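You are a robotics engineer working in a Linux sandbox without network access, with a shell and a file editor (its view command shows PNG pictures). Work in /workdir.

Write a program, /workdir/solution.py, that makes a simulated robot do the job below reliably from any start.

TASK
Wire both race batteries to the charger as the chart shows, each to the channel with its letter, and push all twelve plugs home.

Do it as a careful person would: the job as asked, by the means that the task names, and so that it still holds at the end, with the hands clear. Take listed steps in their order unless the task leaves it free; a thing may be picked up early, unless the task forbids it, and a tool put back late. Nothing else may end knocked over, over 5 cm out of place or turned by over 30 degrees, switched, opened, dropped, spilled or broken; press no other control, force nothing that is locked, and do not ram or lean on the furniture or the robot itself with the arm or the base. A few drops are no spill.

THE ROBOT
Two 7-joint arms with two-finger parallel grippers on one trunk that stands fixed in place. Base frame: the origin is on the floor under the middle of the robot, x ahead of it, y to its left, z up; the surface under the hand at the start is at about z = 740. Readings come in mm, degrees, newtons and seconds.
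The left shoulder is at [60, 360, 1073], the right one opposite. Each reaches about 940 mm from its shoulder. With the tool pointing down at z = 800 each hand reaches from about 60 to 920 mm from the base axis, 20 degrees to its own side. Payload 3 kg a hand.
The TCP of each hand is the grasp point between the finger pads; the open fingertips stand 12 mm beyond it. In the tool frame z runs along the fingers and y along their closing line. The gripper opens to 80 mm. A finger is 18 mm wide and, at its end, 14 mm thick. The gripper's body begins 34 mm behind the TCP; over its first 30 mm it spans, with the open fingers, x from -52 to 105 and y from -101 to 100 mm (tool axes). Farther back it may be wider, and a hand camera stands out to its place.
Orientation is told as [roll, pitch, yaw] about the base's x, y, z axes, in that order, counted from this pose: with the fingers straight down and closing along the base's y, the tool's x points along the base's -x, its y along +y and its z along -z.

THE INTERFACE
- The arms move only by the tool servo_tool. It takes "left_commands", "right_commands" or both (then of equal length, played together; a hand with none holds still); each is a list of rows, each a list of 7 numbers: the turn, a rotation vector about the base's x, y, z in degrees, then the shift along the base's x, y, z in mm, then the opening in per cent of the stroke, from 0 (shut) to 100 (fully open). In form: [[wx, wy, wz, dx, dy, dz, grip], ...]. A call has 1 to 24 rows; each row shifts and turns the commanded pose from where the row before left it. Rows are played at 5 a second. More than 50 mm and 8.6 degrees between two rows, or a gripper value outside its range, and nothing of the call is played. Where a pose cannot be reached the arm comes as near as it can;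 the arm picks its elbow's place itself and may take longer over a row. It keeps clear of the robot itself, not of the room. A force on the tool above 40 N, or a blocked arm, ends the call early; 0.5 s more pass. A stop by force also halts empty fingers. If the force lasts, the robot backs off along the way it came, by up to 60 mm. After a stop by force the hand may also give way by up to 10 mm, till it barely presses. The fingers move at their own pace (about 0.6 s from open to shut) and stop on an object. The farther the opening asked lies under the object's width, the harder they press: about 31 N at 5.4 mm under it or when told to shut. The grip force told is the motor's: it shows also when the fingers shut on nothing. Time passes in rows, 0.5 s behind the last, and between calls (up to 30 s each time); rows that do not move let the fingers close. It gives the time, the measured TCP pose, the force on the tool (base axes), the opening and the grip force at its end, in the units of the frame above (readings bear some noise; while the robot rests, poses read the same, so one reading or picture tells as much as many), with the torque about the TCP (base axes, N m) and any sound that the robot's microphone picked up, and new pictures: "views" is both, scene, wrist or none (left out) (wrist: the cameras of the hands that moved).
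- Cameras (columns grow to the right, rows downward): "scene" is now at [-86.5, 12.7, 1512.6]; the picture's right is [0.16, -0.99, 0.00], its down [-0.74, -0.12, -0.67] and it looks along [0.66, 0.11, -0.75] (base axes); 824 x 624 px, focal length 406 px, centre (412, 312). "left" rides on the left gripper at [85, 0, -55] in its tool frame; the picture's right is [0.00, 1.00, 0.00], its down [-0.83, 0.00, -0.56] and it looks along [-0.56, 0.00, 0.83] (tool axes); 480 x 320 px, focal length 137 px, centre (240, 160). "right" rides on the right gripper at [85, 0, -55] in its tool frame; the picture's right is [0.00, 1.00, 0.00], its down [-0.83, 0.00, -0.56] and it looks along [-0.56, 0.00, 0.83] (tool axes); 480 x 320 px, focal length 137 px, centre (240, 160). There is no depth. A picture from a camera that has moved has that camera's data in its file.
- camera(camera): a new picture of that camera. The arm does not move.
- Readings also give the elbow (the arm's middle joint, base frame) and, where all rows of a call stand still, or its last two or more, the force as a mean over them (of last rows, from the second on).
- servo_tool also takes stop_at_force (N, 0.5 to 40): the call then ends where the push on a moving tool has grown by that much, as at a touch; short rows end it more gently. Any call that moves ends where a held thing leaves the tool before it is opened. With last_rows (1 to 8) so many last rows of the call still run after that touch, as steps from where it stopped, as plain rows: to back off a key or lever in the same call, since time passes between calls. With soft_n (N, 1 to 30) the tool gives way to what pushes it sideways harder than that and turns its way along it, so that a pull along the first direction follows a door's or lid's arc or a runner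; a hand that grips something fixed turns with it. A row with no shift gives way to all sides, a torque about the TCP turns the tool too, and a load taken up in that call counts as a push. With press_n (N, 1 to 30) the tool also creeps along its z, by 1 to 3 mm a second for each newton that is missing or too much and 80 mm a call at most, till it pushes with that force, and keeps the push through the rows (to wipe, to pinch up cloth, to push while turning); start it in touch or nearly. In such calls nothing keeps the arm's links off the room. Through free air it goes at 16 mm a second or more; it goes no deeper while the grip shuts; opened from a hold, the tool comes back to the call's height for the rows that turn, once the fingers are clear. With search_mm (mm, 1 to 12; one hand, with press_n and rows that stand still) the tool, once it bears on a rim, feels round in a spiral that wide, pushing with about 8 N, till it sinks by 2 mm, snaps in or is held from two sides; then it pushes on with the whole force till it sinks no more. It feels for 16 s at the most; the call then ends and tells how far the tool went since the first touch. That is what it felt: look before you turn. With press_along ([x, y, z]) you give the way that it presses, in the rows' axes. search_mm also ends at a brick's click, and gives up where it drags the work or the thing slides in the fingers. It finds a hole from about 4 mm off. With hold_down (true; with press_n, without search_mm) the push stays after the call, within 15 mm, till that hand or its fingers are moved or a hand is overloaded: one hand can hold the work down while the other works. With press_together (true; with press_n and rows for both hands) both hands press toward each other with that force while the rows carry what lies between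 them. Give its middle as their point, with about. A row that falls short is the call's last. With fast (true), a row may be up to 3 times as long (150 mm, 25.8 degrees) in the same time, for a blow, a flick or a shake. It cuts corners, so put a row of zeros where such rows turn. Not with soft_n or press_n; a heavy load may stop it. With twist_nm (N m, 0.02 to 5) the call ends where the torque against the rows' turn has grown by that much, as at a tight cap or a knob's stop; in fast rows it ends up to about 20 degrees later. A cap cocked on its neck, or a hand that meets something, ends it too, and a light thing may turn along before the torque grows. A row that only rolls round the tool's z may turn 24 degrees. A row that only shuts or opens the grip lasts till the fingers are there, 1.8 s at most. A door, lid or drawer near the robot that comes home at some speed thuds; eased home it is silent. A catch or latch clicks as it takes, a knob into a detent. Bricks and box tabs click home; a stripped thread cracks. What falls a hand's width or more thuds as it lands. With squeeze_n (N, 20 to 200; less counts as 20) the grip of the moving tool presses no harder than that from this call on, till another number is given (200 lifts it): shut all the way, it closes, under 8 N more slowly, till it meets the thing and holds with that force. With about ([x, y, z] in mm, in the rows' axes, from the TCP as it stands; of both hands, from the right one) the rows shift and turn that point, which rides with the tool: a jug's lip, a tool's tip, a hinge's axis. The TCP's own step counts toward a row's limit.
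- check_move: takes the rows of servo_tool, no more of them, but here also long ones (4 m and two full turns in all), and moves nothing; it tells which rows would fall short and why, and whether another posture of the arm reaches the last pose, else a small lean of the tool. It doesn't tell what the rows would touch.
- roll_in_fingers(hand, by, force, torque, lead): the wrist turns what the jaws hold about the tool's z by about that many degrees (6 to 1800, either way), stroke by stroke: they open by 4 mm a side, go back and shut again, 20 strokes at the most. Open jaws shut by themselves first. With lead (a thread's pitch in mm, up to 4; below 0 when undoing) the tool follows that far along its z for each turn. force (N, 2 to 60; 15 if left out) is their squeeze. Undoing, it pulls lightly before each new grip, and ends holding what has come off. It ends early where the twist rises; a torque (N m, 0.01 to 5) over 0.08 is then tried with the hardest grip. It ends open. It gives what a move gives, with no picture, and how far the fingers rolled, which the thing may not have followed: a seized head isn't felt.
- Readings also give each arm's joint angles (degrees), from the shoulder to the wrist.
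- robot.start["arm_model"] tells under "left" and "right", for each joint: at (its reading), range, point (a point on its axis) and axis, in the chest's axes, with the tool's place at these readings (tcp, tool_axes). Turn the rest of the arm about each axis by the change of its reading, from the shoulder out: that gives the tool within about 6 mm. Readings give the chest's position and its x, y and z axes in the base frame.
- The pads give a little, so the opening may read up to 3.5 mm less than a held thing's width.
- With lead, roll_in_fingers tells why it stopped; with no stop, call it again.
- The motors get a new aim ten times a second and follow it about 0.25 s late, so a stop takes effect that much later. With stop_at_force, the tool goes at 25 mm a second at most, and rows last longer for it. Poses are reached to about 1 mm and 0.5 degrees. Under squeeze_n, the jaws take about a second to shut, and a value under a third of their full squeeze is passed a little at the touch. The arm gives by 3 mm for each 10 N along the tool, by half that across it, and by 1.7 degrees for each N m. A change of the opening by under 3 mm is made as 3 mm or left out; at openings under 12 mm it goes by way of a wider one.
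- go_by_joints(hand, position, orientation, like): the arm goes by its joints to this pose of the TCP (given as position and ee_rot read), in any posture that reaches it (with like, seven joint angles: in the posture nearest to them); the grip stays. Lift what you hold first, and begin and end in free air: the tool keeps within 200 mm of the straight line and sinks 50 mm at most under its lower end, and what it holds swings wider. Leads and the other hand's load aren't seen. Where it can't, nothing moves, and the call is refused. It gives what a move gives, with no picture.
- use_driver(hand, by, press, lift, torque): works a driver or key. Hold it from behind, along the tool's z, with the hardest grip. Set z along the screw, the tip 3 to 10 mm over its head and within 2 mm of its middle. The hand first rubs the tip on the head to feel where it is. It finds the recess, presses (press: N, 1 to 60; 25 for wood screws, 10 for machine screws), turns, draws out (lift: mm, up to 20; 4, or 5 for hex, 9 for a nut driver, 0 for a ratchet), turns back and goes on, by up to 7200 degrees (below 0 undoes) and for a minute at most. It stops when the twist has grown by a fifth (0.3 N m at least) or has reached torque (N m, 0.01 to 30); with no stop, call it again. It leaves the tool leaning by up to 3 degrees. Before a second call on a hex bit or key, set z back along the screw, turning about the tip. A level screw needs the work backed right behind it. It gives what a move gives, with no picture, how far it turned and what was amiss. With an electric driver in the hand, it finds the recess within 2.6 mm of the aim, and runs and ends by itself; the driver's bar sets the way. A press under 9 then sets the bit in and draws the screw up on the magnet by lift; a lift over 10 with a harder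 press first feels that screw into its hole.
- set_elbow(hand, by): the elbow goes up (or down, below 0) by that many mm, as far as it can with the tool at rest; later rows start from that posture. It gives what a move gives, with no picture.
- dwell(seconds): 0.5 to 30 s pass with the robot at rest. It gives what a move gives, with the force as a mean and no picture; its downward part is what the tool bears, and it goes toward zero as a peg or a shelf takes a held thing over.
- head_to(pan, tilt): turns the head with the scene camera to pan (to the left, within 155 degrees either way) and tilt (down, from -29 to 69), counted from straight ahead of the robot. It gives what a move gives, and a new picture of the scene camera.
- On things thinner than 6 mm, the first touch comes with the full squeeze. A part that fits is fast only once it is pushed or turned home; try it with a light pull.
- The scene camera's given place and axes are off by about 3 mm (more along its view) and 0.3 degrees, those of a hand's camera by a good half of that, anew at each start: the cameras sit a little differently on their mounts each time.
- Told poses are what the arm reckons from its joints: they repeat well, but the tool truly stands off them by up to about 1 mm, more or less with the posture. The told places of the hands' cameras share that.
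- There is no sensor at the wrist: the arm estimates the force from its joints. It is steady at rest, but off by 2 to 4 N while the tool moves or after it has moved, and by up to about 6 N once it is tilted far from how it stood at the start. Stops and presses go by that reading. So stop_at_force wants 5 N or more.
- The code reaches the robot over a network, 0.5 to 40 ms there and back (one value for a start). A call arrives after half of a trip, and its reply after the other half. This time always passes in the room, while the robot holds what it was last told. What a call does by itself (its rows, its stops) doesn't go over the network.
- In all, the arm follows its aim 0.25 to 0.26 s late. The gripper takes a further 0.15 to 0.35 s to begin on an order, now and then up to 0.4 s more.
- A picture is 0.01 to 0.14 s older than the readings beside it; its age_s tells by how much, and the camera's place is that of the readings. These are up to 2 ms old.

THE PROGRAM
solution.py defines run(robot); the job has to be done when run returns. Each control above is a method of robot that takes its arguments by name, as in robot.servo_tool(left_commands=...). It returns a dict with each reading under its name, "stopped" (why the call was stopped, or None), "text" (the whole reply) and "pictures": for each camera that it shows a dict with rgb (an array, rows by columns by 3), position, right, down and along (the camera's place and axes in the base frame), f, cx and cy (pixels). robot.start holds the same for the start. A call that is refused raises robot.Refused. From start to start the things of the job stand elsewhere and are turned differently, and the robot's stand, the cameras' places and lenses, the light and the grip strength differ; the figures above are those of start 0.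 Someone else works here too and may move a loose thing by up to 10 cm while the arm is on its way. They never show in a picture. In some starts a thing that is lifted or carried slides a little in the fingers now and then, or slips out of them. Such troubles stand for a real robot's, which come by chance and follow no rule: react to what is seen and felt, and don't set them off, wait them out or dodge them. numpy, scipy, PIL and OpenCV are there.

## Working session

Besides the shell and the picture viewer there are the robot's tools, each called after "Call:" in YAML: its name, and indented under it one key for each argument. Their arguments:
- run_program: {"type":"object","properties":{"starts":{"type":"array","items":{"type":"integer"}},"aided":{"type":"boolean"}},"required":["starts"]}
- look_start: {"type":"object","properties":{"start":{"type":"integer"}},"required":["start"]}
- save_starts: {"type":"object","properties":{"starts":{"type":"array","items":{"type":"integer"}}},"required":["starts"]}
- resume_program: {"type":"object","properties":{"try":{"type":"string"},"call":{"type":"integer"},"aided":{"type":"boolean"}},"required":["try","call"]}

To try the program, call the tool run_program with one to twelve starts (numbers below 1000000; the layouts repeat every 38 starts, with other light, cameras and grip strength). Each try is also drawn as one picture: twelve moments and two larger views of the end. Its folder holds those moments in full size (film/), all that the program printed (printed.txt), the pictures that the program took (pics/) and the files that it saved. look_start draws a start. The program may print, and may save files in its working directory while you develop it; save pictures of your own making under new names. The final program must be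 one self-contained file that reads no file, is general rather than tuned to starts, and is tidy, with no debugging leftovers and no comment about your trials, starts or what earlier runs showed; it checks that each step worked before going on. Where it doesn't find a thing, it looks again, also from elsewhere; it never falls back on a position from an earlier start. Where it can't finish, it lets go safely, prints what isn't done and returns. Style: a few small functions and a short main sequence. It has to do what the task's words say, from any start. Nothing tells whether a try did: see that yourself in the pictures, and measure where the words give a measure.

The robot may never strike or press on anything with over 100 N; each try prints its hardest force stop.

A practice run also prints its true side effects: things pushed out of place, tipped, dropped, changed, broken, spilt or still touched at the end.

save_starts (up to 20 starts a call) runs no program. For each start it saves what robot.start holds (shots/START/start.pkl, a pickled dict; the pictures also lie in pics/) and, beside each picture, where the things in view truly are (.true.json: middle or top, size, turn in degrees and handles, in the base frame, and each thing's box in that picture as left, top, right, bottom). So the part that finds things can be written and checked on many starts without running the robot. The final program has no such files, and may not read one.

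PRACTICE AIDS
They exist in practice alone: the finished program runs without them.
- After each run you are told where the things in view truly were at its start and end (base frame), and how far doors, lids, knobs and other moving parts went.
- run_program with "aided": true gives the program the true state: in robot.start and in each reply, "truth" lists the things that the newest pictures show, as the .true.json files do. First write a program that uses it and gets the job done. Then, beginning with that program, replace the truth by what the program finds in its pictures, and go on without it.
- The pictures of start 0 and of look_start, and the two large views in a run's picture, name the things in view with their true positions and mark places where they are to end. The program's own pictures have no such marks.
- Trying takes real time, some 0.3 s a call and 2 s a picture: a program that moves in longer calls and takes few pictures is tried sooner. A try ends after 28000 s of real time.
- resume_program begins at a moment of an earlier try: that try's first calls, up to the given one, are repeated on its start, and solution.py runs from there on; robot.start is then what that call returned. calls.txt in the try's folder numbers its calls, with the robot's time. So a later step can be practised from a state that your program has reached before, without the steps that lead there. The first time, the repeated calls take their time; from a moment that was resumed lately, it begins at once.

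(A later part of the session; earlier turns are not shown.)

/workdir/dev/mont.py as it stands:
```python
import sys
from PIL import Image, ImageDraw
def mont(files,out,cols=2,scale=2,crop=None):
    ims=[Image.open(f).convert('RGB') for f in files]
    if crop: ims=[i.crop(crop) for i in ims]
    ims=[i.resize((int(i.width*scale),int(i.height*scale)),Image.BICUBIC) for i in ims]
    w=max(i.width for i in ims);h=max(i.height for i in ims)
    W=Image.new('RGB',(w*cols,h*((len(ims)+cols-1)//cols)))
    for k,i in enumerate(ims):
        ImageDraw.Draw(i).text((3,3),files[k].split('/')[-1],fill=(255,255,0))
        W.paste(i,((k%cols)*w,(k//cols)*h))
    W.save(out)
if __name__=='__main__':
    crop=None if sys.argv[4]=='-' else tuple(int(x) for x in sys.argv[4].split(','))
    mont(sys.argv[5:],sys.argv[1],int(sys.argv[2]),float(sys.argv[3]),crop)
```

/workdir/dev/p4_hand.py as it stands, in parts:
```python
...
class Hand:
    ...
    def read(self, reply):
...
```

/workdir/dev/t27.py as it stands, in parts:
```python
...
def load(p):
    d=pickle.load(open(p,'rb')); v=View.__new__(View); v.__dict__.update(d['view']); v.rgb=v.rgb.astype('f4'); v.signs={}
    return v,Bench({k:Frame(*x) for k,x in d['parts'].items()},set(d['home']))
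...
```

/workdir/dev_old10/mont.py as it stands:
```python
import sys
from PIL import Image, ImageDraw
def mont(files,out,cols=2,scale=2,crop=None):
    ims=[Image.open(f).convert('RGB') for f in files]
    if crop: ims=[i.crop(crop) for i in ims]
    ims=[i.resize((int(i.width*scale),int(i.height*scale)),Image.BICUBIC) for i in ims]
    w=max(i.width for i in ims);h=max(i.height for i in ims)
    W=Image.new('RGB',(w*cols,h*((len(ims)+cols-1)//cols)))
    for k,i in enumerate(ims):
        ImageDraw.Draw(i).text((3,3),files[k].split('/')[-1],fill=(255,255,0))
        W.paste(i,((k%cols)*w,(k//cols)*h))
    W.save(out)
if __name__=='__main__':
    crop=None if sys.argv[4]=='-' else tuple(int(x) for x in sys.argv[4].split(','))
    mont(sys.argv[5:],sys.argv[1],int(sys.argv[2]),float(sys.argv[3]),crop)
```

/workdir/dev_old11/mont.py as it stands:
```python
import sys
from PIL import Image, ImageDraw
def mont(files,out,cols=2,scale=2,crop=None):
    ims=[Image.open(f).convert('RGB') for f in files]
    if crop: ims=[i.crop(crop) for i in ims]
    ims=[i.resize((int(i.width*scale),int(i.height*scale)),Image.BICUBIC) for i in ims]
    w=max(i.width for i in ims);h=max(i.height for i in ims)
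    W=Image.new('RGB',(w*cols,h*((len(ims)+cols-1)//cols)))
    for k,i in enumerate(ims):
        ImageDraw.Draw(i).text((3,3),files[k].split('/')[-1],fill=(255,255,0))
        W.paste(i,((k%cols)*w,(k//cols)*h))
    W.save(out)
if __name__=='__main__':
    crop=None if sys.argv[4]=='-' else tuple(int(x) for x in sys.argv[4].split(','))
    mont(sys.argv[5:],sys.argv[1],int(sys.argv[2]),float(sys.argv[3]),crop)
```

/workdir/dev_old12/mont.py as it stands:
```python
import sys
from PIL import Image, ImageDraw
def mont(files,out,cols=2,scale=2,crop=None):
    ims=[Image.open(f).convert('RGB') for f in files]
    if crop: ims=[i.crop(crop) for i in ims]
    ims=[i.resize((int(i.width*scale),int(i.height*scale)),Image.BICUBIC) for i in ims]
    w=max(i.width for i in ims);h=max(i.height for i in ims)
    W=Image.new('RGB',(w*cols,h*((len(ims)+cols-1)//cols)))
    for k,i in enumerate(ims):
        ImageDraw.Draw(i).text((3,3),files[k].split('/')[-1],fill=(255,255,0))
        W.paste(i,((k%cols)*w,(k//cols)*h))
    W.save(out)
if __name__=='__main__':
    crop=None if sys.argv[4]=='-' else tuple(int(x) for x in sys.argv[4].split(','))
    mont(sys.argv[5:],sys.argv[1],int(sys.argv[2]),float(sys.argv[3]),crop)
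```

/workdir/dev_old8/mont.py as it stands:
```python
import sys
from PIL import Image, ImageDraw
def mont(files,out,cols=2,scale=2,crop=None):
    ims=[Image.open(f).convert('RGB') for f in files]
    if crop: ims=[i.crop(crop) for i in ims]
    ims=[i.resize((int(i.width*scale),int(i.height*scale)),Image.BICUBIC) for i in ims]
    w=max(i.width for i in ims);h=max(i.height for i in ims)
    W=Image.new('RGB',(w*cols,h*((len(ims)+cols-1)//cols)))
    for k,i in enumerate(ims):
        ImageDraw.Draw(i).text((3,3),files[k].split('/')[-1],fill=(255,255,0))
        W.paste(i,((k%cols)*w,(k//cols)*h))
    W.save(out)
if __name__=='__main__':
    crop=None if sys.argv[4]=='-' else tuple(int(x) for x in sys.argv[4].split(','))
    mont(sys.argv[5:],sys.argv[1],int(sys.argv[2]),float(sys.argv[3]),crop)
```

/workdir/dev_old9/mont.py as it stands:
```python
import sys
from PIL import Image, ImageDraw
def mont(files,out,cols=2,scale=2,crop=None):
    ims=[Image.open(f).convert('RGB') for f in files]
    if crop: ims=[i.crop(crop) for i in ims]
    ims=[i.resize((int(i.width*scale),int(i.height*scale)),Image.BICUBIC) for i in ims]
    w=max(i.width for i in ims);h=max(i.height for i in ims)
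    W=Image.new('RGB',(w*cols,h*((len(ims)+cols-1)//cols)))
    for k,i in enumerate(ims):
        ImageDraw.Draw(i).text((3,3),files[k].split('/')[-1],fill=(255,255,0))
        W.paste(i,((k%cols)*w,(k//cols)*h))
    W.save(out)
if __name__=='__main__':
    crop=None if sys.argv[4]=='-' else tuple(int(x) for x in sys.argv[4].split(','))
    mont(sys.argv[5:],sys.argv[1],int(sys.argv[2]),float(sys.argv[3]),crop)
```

View /workdir/v/m2.png

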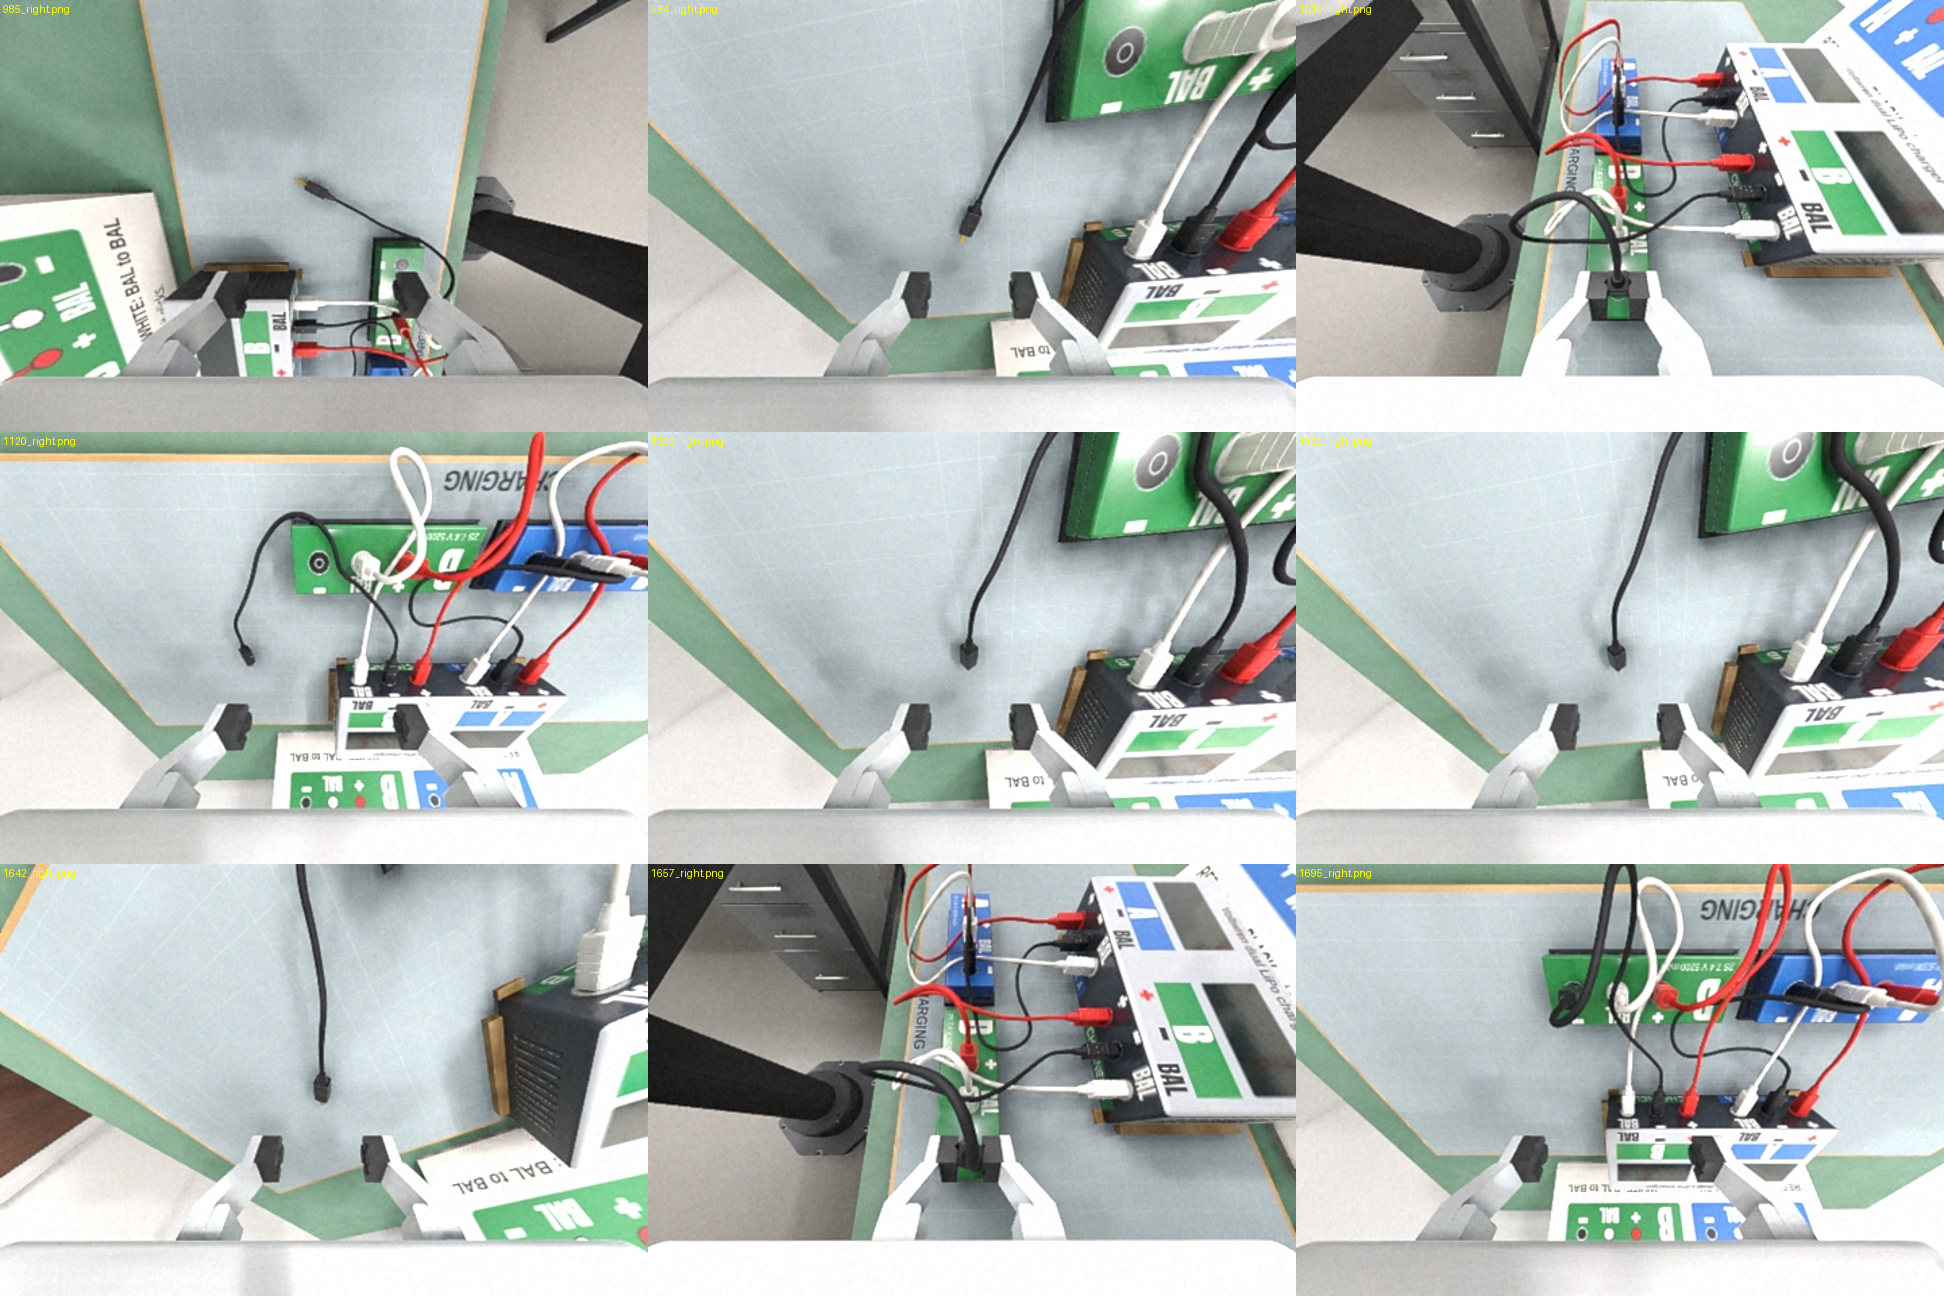

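```bash
cd /workdir; files=""; for s in $(seq 212 223); do f=$(ls runs/049_start$s/pics/*_right.png | awk -F/ '{split($NF,a,"_"); print a[1]+0, $0}' | sort -n | tail -n 1 | cut -d' ' -f2); cp $f v/end_$s.png; files="$files v/end_$s.png"; done; python3 dev/mont.py v/m3.png 4 1.5 130,10,460,250 $files; python3 -c "
from PIL import Image; print(Image.open('/workdir/v/m3.png').size)"; cat dev/dbg.py
```

```text
(1980, 1080)


# ---------------------------------------------------------------- development aids
import pickle
from PIL import Image
np.set_printoptions(suppress=True, precision=1, linewidth=250)
DEBUG, OPT, COUNT, STATE = [], {}, [0], {}
def note(*a): print(*a, flush=True)
def show(view, loose, hand):
    s = 2; im = cv2.resize(view.rgb.astype('u1'), None, fx=s, fy=s, interpolation=cv2.INTER_CUBIC)
    truth = [t for t in STATE.get('truth') or [] if t['name'].endswith('plug')]
    out = []
    for colour, found in loose.items():
        for score, p in found:
            for pts in plug_shapes(colour):
                h = cv2.convexHull((((view.pixel(p.outward(pts)) + .5) * s - .5) * 16).astype(np.int32)); cv2.polylines(im, [h], True, (0, 255, 255), 1, cv2.LINE_AA, 4)
            c = p.outward([-9.5 if colour != 'white' else -12.5, 0, 0]); rel = STATE['bench'].board.inward(c)
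            txt = '%s %.2f (%.0f %.0f %.0f) h%.0f p%.0f' % (colour[0], score, *rel, wrap(p.yaw), p.pitch)
            T = [t for t in truth if colour in t['name']]
            if T:
                t = min(T, key=lambda t: np.linalg.norm(c - t['centre'])); e = c - t['centre']
                txt += ' e(%.0f %.0f %.0f)' % tuple(e)
            out.append(txt)
    COUNT[0] += 1; note('  see#%d' % COUNT[0], hand.clock, ' | '.join(out))
    Image.fromarray(im).save('see%03d.jpg' % COUNT[0], quality=85)
    v = View.__new__(View); v.__dict__.update(view.__dict__); v.rgb = view.rgb.astype('u1'); v.signs = {}
    b = STATE['bench']
    pickle.dump(dict(view=v.__dict__, parts={k: (f.at, f.yaw) for k, f in b.parts.items()}, home=set(b.home), sign=hand.sign, truth=truth, all=STATE.get('truth')), open('see%03d.pkl' % COUNT[0], 'wb'))
    DEBUG.clear()
class Spy:
    def __init__(s, robot): s.r = robot; s.start = robot.start; s.Refused = robot.Refused
    def __getattr__(s, name):
        def call(**k):
            r = getattr(s.r, name)(**k)
            if name == 'camera': STATE['truth'] = r.get('truth')
            return r
        return call
def spy(hand, key, seat):
    """picture from the hand and truth of the held plug against its socket"""
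    key = STATE['key'] = key or STATE['key']
    if not hand.robot.start.get('truth'): return
    view = View(hand.robot.camera(camera=hand.side)["pictures"][hand.side], hand); show(view, {}, hand)
    T = [t for t in STATE.get('truth') or [] if t['name'] == key[2] + ' plug']
    if T:
        want = STATE['bench'].socket(*key).outward([-9.5 if key[2] != 'white' else -12.5, 0, 0]) + hand.at - seat[:3]
        t = min(T, key=lambda t: np.linalg.norm(want - t['centre']))
        note('   held: truth-want', (t['centre'] - want).round(0), 'tilt', t.get('tilt'), 'yaw', t.get('yaw'))
_run = run
def run(robot):
    key = tuple(robot.start['left_position']) + tuple(robot.start['right_position'])
    for k, o in OPTIONS:
        if k is None or np.abs(np.subtract(k, key)).max() < 0.6: OPT.update(o)
    note('options', OPT)
    _run(Spy(robot))
    print(' ' * 1500)
def restore(robot, pkl, side):
    """hand, bench from a saved view"""
    d = pickle.load(open('/workdir/runs/' + pkl, 'rb')); robot.start = robot.dwell(seconds=0.5)
    bench = STATE['bench'] = Bench({k: Frame(*v) for k, v in d['parts'].items()}, set(d['home']))
    h = Hand(robot, side); h.aim = h.wound(h.aim); at, axes = d['view']['told']
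    h.mount[:] = np.r_[(d['view']['at'] - at) @ axes, Rotation.from_matrix(axes.T @ d['view']['axes']).as_rotvec(degrees=True)]
    return h, bench
def truth(robot, side, name):
    return [(t['centre'], t['yaw'], t['tilt']) for t in robot.camera(camera=side)['truth'] if t['name'] == name]
def lettering(bench, pkl, letter):
    d = pickle.load(open('/workdir/runs/' + pkl, 'rb')); v = View.__new__(View); v.__dict__.update(d['view']); v.rgb = v.rgb.astype('f4')
    bench.lettering = battery_top(v, Frame(*d['parts'][letter]))
```

View /workdir/v/m3.png

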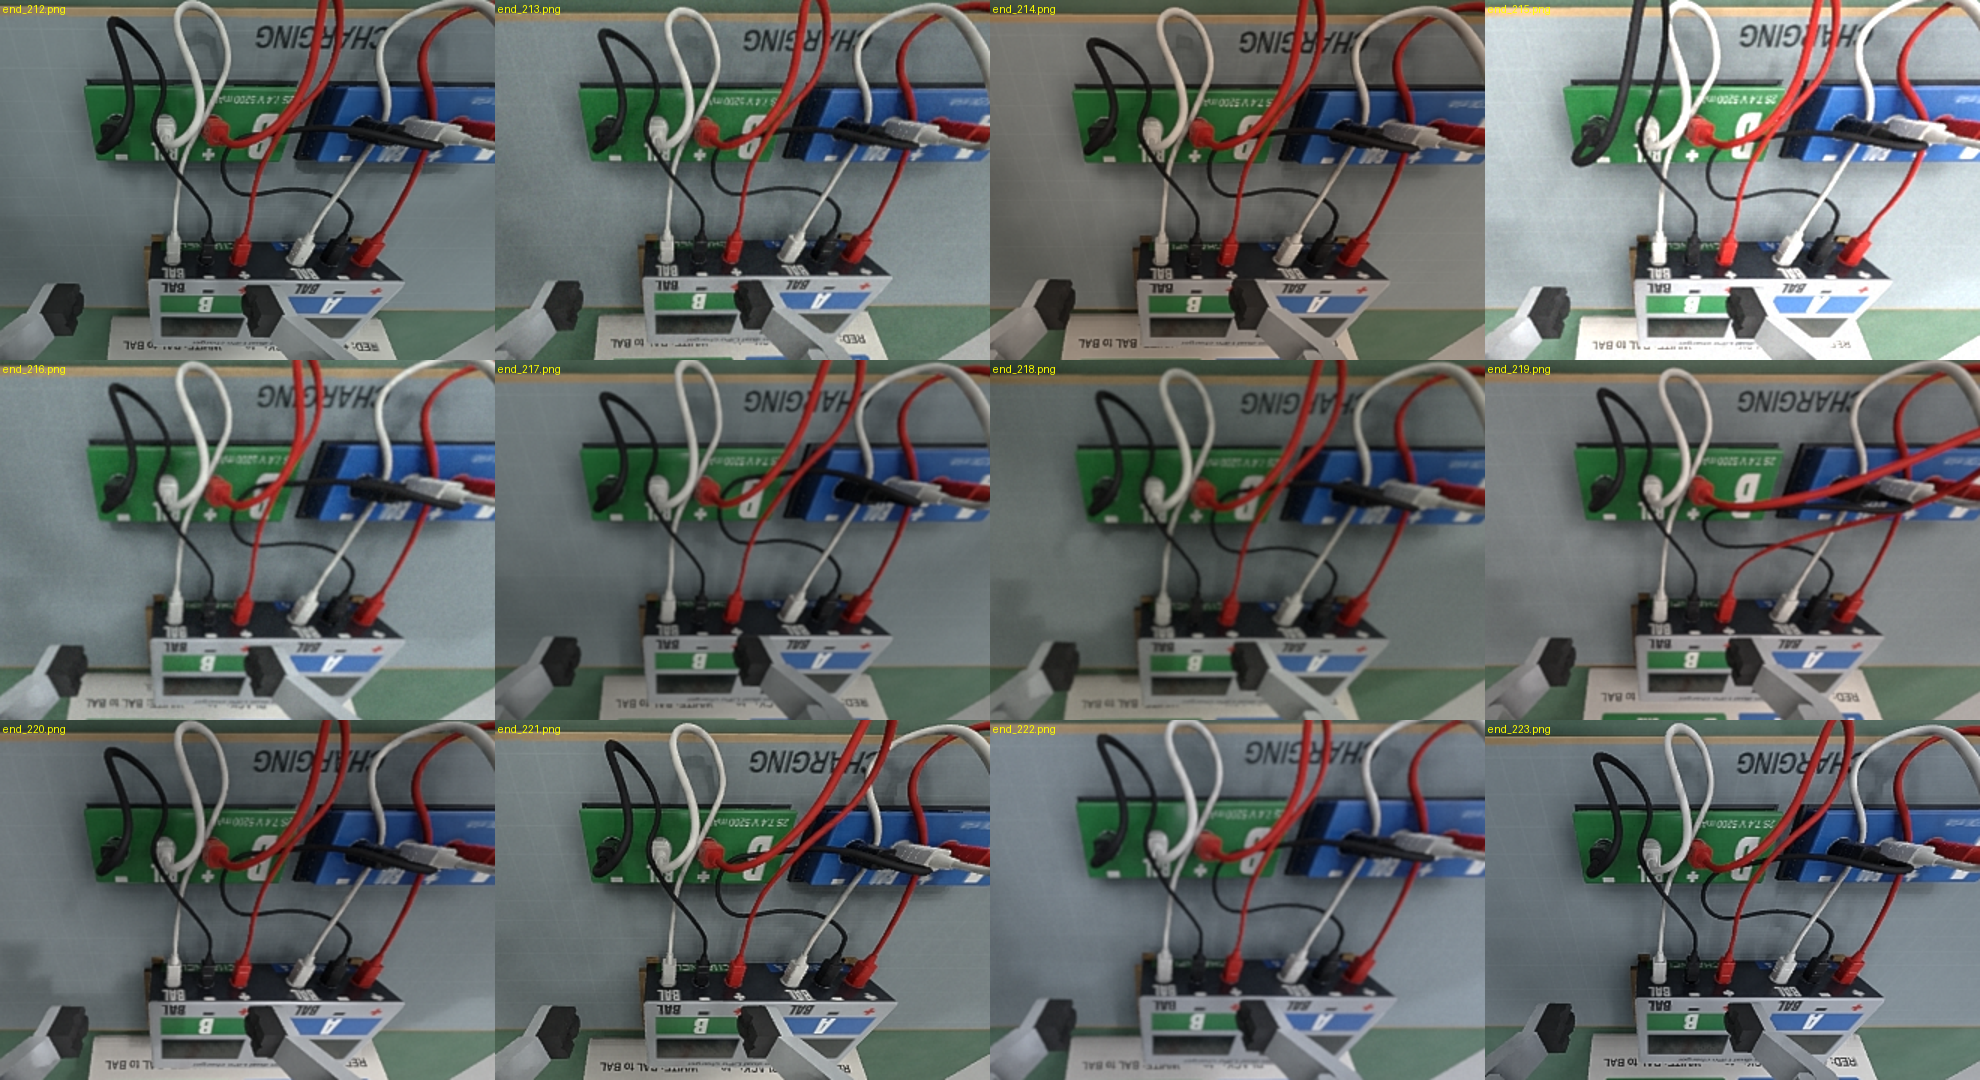

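```bash
cd /workdir; python3 - <<'E'
import glob,json,re
calls=[l.split() for l in open('runs/049_start215/calls.txt')]
cam=[(int(c[0]),float(c[1])) for c in calls if c[3] in('camera','head_to')]
pics=sorted(glob.glob('runs/049_start215/pics/*.png'),key=lambda f:int(f.split('/')[-1].split('_')[0]))
pics=[p.split('/')[-1] for p in pics if not p.split('/')[-1].startswith('000')]
print(len(cam),len(pics))
print([(p[:-4],c) for p,c in zip(pics,cam) if 900<int(p.split('_')[0])<1180])
print(set(c[3] for c in calls))
print(open('runs/049_start215/pics/1133_right.json').read()[:600])
E
cd runs/049_start215/pics; python3 ../../../dev/mont.py /workdir/v/m4.png 7 2.6 190,90,290,220 1133_right.png 1162_right.png 1189_right.png 1218_right.png 1244_right.png 1273_right.png 1300_right.png 1329_right.png 1355_right.png 1385_right.png 1411_right.png 1441_right.png 1467_right.png 1496_right.png 1531_right.png 1560_right.png 1587_right.png 1616_right.png 1642_right.png 994_right.png
```

```text
138 138
[('905_right', (849, 956.3)), ('981_right', (924, 1031.0)), ('985_right', (928, 1035.5)), ('994_right', (937, 1042.7)), ('1010_right', (952, 1062.4)), ('1120_right', (1060, 1176.6)), ('1124_right', (1064, 1181.0)), ('1133_right', (1073, 1187.7)), ('1146_right', (1086, 1206.3)), ('1150_right', (1090, 1210.7)), ('1162_right', (1102, 1218.1)), ('1176_right', (1115, 1238.7))]
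{'camera', 'servo_tool', 'head_to', 'check_move'}
{"position": [670.3, -245.2, 878.8], "right": [0.0981, 0.9952, 0.0053], "down": [0.8225, -0.0841, 0.5625], "along": [0.5603, -0.0509, -0.8268], "f": 136.6, "cx": 240.0, "cy": 160.0, "age_s": 0.035}
```

View /workdir/v/m4.png

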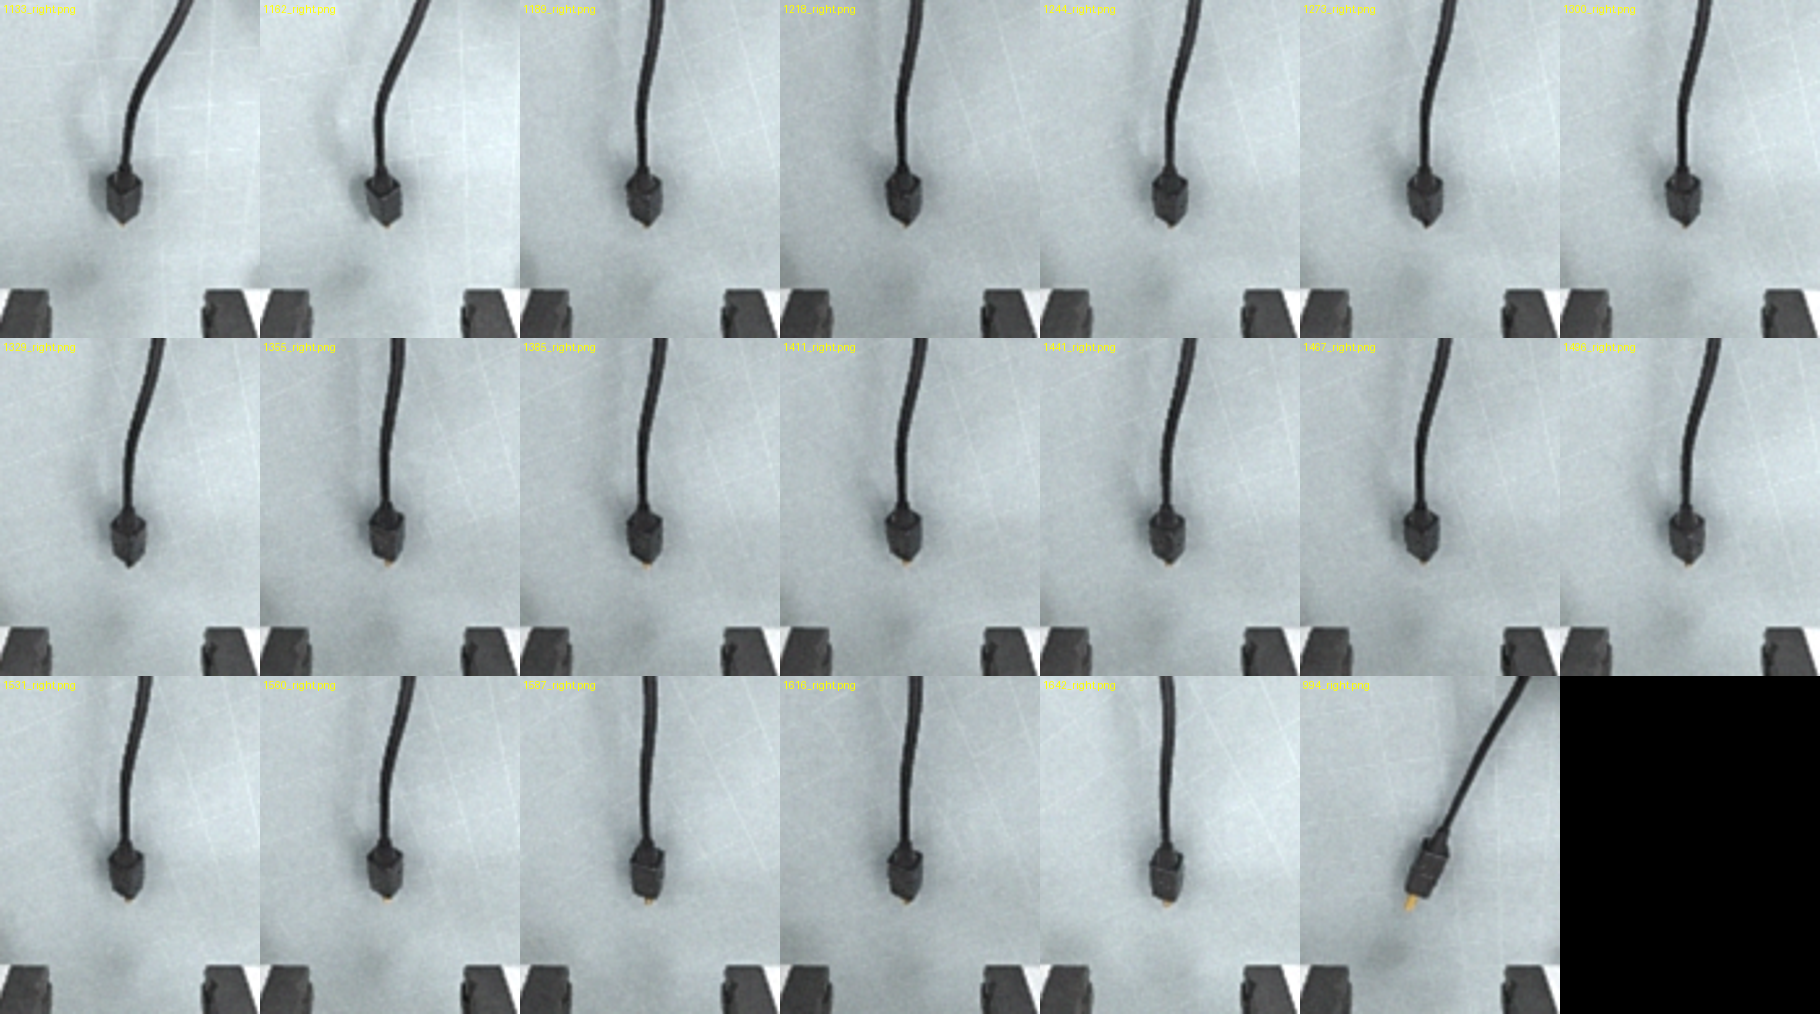

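```bash
cd /workdir; files=""; for s in 212 213 214 216 217 218 219 220 221 222; do f=$(ls runs/049_start$s/pics/*_right.png | awk -F/ '{split($NF,a,"_"); print a[1]+0, $0}' | sort -n | tail -n 2 | head -n 1 | cut -d' ' -f2); cp $f v/h_$s.png; files="$files v/h_$s.png"; done; python3 dev/mont.py v/m5.png 6 4 200,170,280,260 runs/049_start215/pics/1010_right.png runs/049_start215/pics/1657_right.png $files; awk '$1>=937 && $1<=1060 {printf "%s ", $2}' runs/049_start215/calls.txt
```

```text
1042.7 1044.2 1045.3 1046.0 1047.6 1048.7 1049.8 1051.4 1052.5 1057.8 1058.8 1060.3 1061.0 1061.7 1062.4 1062.4 1063.1 1063.9 1064.6 1065.3 1066.0 1069.1 1069.8 1070.5 1071.3 1072.0 1072.7 1073.4 1074.1 1074.8 1075.5 1076.3 1079.4 1080.1 1080.8 1081.5 1082.2 1083.0 1083.7 1084.4 1085.1 1085.8 1086.5 1087.2 1088.0 1088.7 1091.8 1092.5 1093.2 1093.9 1094.6 1095.3 1096.1 1096.8 1099.9 1100.6 1101.3 1102.0 1102.8 1103.5 1104.2 1104.9 1105.6 1108.7 1109.5 1110.2 1110.9 1111.6 1112.3 1113.0 1116.1 1116.8 1117.6 1118.3 1119.0 1119.7 1120.4 1121.1 1121.8 1122.5 1123.3 1124.0 1124.7 1125.4 1126.1 1126.8 1127.5 1128.3 1131.4 1132.1 1132.8 1133.5 1134.2 1135.0 1135.7 1136.4 1137.1 1137.8 1138.5 1139.2 1140.0 1140.7 1141.4 1144.5 1145.2 1145.9 1146.7 1147.4 1148.1 1148.8 1149.5 1152.6 1153.3 1154.0 1155.2 1160.5 1164.7 1166.0 1167.1 1172.2 1173.3 1175.8 1176.6 1176.6 
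```

View /workdir/v/m5.png

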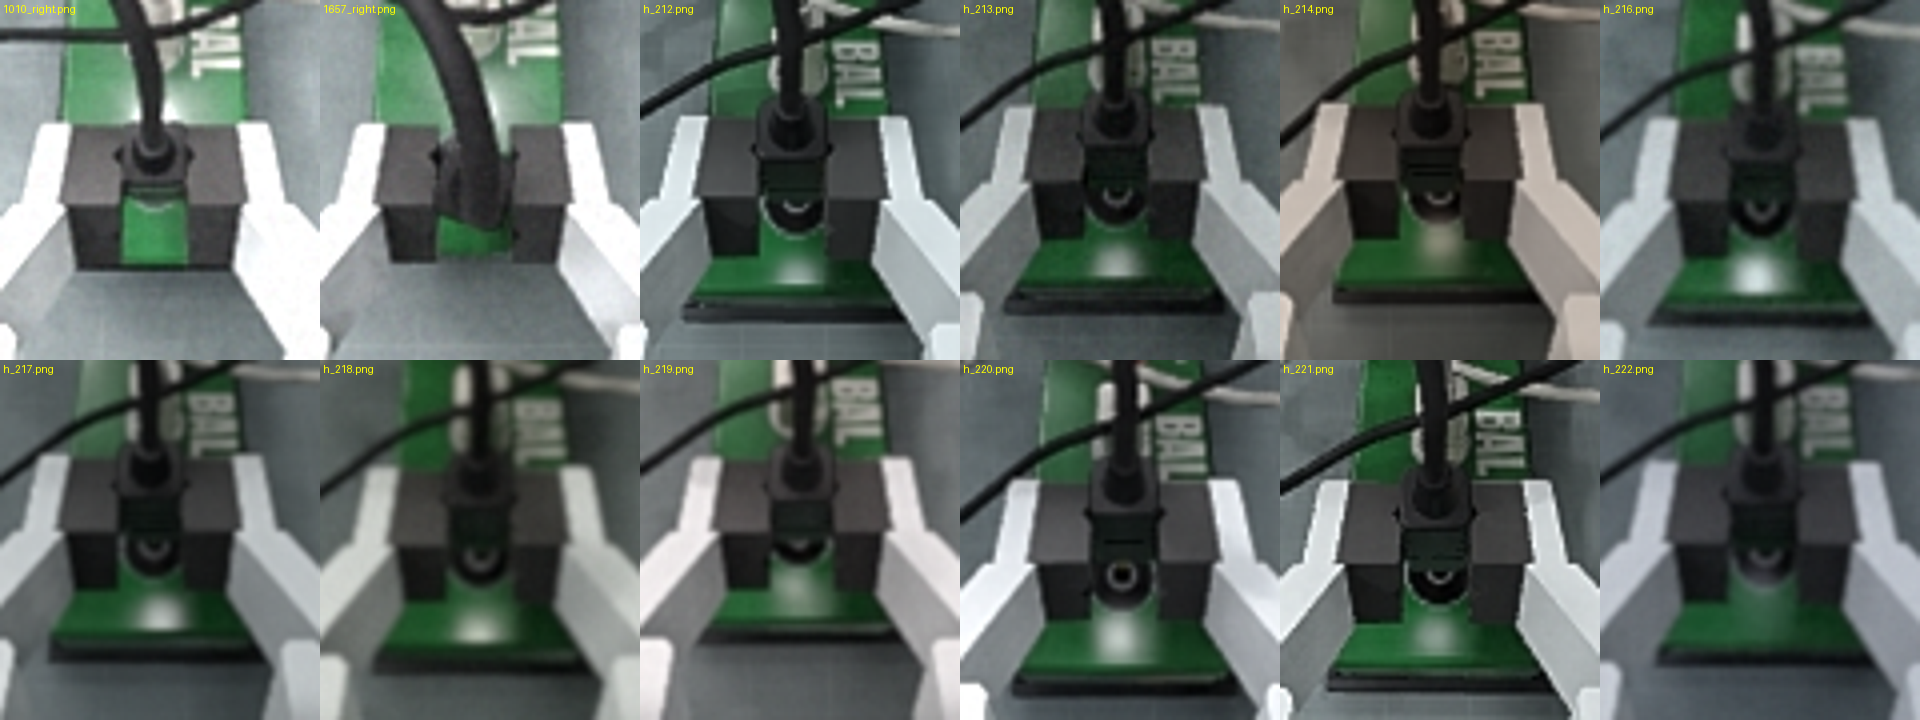

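```bash
cd /workdir; cat dev/pitch.py; python3 - <<'E'
import glob,re,pickle,numpy as np,sys
rows=[]
for f in sorted(glob.glob('runs/0[34]*/printed.txt')):
    L=open(f).read().split('\n')
    for i,l in enumerate(L):
        m=re.match(r'\s+see#(\d+) [\d.]+ (\w) ([\d.]+) \((\S+) (\S+) (\S+)\) h(\S+) p(\S+) e\((\S+) (\S+) (\S+)\)\s*$',l)
        if m and i and L[i-1].startswith('plan') and float(m[8])>9 and abs(float(m[10]))<6 and float(m[6])<16:
            try: d=pickle.load(open(f.replace('printed.txt','see%03d.pkl'%int(m[1])),'rb'))
            except Exception as e: continue
            col={'r':'red','b':'black','w':'white'}[m[2]]
            T=[t for t in d['truth'] if col in t['name']]
            t=min(T,key=lambda t:np.linalg.norm(np.array(t['centre'])[:2]-d['view']['tcp'][:2]))
            mat=d['parts']['A'][0][2]-25
            nxt=' '.join(x.strip()[:60] for x in L[i+1:i+4] if 'gripped' in x or 'flat' in x or 'held' in x)
            rows.append((float(m[8]),m[2],f.split('/')[1],'estz',m[6],'truez %.0f'%(t['centre'][2]-749),'tilt',t['tilt'],re.sub(' +',' ',nxt)[:100]))
for r in sorted(rows)[::-1][:60]: print(*r)
print(len(rows))
E
```

```text
exec(open('/workdir/dev/off.py').read())
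import glob,re,sys,pickle
rows=[]
for run in sorted(sum([glob.glob('/workdir/runs/'+a) for a in sys.argv[1:]],[])):
    L=open(run+'/printed.txt').read().split('\n')
    for i,l in enumerate(L):
        if l.startswith('plan') and l.rstrip().endswith('False'):
            key=re.findall(r"'(\w+)'",l)[:3]; blk=[]
            for m in L[i+1:]:
                if m.startswith(('plan','follow')): break
                blk.append(m)
            t='\n'.join(blk); s=re.search(r'see#(\d+).*?\(([-\d]+) ([-\d]+) ([-\d]+)\) h[-\d]+ p([-\d]+)',t); h=re.search(r'held: truth-want \[(.*?)\] tilt (\d+)',t)
            if not(s and h): continue
            e=[float(x) for x in h.group(1).split()]
            if np.linalg.norm(e)>20: continue
            d=pickle.load(open(run+'/see%03d.pkl'%int(s.group(1)),'rb')); b=Bench({k:Frame(*v) for k,v in d['parts'].items()},d['home'])
            c=b.board.outward([float(s.group(k)) for k in (2,3,4)]); T=min(d['truth'],key=lambda t:np.linalg.norm(t['centre']-c))
            g=re.search(r'\) \((.*?)\) \[',l).group(1).replace('False','F').replace(' ','')
            rows.append((key[0][0]=='c',int(s.group(5)),T['tilt'],int(h.group(2)),e,t.count('peck'),'R'*t.count('regrip'),run[-7:]+key[1]+key[2][0],g))
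for r in sorted(rows):
    if not r[0]: print(*r[1:])
print([(r[1],r[2],r[3]) for r in sorted(rows) if r[0] and (abs(r[1])>3 or abs(r[2]-90)>2)])
36.0 r 044_start6 estz 15 truez 15 tilt 54 gripped 981.1 12.0 [3.1 0. 3.9] 15 held: truth-want [0. 3. 3.] tilt 14 yaw 9.0
31.0 b 034_start16 estz 5 truez 10 tilt 67 
29.0 w 044_start0 estz 14 truez 14 tilt 60 white plug of battery A: the plug does not lie flat between 
29.0 w 044_start0 estz 13 truez 14 tilt 60 white plug of battery A: the plug does not lie flat between 
28.0 w 044_start0 estz 15 truez 14 tilt 61 white plug of battery A: the plug does not lie flat between 
27.0 r 039_start19 estz 11 truez 11 tilt 65 
26.0 b 034_start16 estz 8 truez 10 tilt 68 
25.0 r 048_start5 estz 9 truez 11 tilt 65 red plug of battery A: the plug does not lie flat between th
25.0 r 039_start19 estz 10 truez 10 tilt 67 
25.0 b 044_start6 estz 10 truez 10 tilt 68 gripped 388.5 12.6 [4. 0. 3.] 15 held: truth-want [0. 0. 2.] tilt 2 yaw -18.0
25.0 b 044_start0 estz 11 truez 11 tilt 66 
24.0 w 044_start0 estz 9 truez 10 tilt 65 
24.0 r 048_start5 estz 9 truez 11 tilt 65 
24.0 r 039_start19 estz 10 truez 10 tilt 67 
24.0 b 048_start11 estz 10 truez 10 tilt 67 
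24.0 b 044_start6 estz 9 truez 10 tilt 68 
24.0 b 044_start6 estz 9 truez 10 tilt 68 
24.0 b 044_start6 estz 8 truez 10 tilt 68 
23.0 r 048_start5 estz 10 truez 11 tilt 66 red plug of battery A: the plug does not lie flat between th
23.0 r 039_start19 estz 10 truez 10 tilt 67 
23.0 b 044_start6 estz 9 truez 10 tilt 68 
23.0 b 044_start6 estz 8 truez 10 tilt 68 
23.0 b 044_start11 estz 7 truez 9 tilt 70 gripped 873.5 12.2 [ 2. -0. 4.2] 15 held: truth-want [0. 0. 1.] tilt 1 yaw 170.0
22.0 r 039_start34 estz 9 truez 9 tilt 70 gripped 1410.9 11.9 [2.6 0. 4.7] 15 held: truth-want [ 0. 1. -1.] tilt 2 yaw 7.0
22.0 r 039_start19 estz 10 truez 10 tilt 67 gripped 1514.4 12.0 [2.8 0. 4.8] 15 ! left 1515.5 heard None row 3 (left hand): the held thing l
22.0 r 035_start17 estz 9 truez 10 tilt 67 
22.0 b 048_start11 estz 9 truez 10 tilt 67 black plug of battery A: the plug does not lie flat between 
21.0 w 039_start37 estz 11 truez 11 tilt 70 
21.0 r 039_start19 estz 9 truez 10 tilt 69 gripped 1481.8 12.0 [2.2 0. 4.8] 15 ! left 1483.4 heard None row 1 (left hand): the held thing l
21.0 r 035_start17 estz 10 truez 10 tilt 67 
21.0 r 035_start17 estz 10 truez 10 tilt 67 
21.0 b 046_start6 estz 9 truez 10 tilt 69 
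21.0 b 046_start6 estz 8 truez 10 tilt 69 black plug of battery A: the plug does not lie flat between 
20.0 r 048_start10 estz 8 truez 10 tilt 69 
20.0 r 044_start7 estz 9 truez 10 tilt 70 
20.0 r 044_start7 estz 10 truez 10 tilt 70 gripped 291.8 12.5 [4.4 0. 3.1] 15 held: truth-want [-0. 0. 1.] tilt 2 yaw -159.0
20.0 r 039_start37 estz 10 truez 10 tilt 71 
20.0 b 044_start2 estz 9 truez 9 tilt 71 
19.0 w 039_start37 estz 6 truez 11 tilt 68 
19.0 w 039_start37 estz 5 truez 11 tilt 68 
19.0 w 039_start37 estz 12 truez 10 tilt 71 
19.0 r 044_start7 estz 9 truez 9 tilt 71 
19.0 r 044_start3 estz 10 truez 9 tilt 71 
19.0 r 039_start24 estz 8 truez 8 tilt 73 gripped 1386.2 11.2 [ 3.2 -0. 4.5] 15 held: truth-want [-1. 0. -0.] tilt 88 yaw -90.0
19.0 b 044_start3 estz 6 truez 9 tilt 72 
19.0 b 043_start111 estz 7 truez 8 tilt 75 gripped 1013.9 11.5 [2.6 0. 4.8] 15 held: truth-want [0. 1. 0.] tilt 17 yaw 166.0
18.0 w 044_start0 estz 9 truez 10 tilt 67 
18.0 w 034_start11 estz 9 truez 9 tilt 74 
18.0 r 044_start9 estz 9 truez 9 tilt 72 gripped 107.8 11.2 [2.4 0. 5.1] 15 held: truth-want [ 1. -0. 1.] tilt 87 yaw -90.0
18.0 r 044_start5 estz 7 truez 9 tilt 70 gripped 404.0 12.4 [4.3 0. 2.7] 15 held: truth-want [-1. -1. 1.] tilt 1 yaw -163.0
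18.0 r 039_start37 estz 10 truez 10 tilt 72 
18.0 r 039_start37 estz 10 truez 10 tilt 71 
18.0 b 044_start3 estz 7 truez 8 tilt 73 gripped 804.0 11.3 [2. 0. 4.4] 15 held: truth-want [ 0. -0. -2.] tilt 2 yaw -179.0
17.0 w 041_start101 estz 10 truez 9 tilt 74 
17.0 w 039_start19 estz 9 truez 9 tilt 74 
17.0 w 034_start15 estz 10 truez 9 tilt 74 
17.0 r 044_start11 estz 7 truez 8 tilt 73 gripped 326.9 11.3 [3.9 0. 1.9] 15 held: truth-want [ 0. -1. -2.] tilt 2 yaw -176.0
17.0 r 039_start37 estz 10 truez 11 tilt 73 
17.0 r 039_start24 estz 9 truez 9 tilt 72 
17.0 r 034_start12 estz 7 truez 8 tilt 75 
172
```

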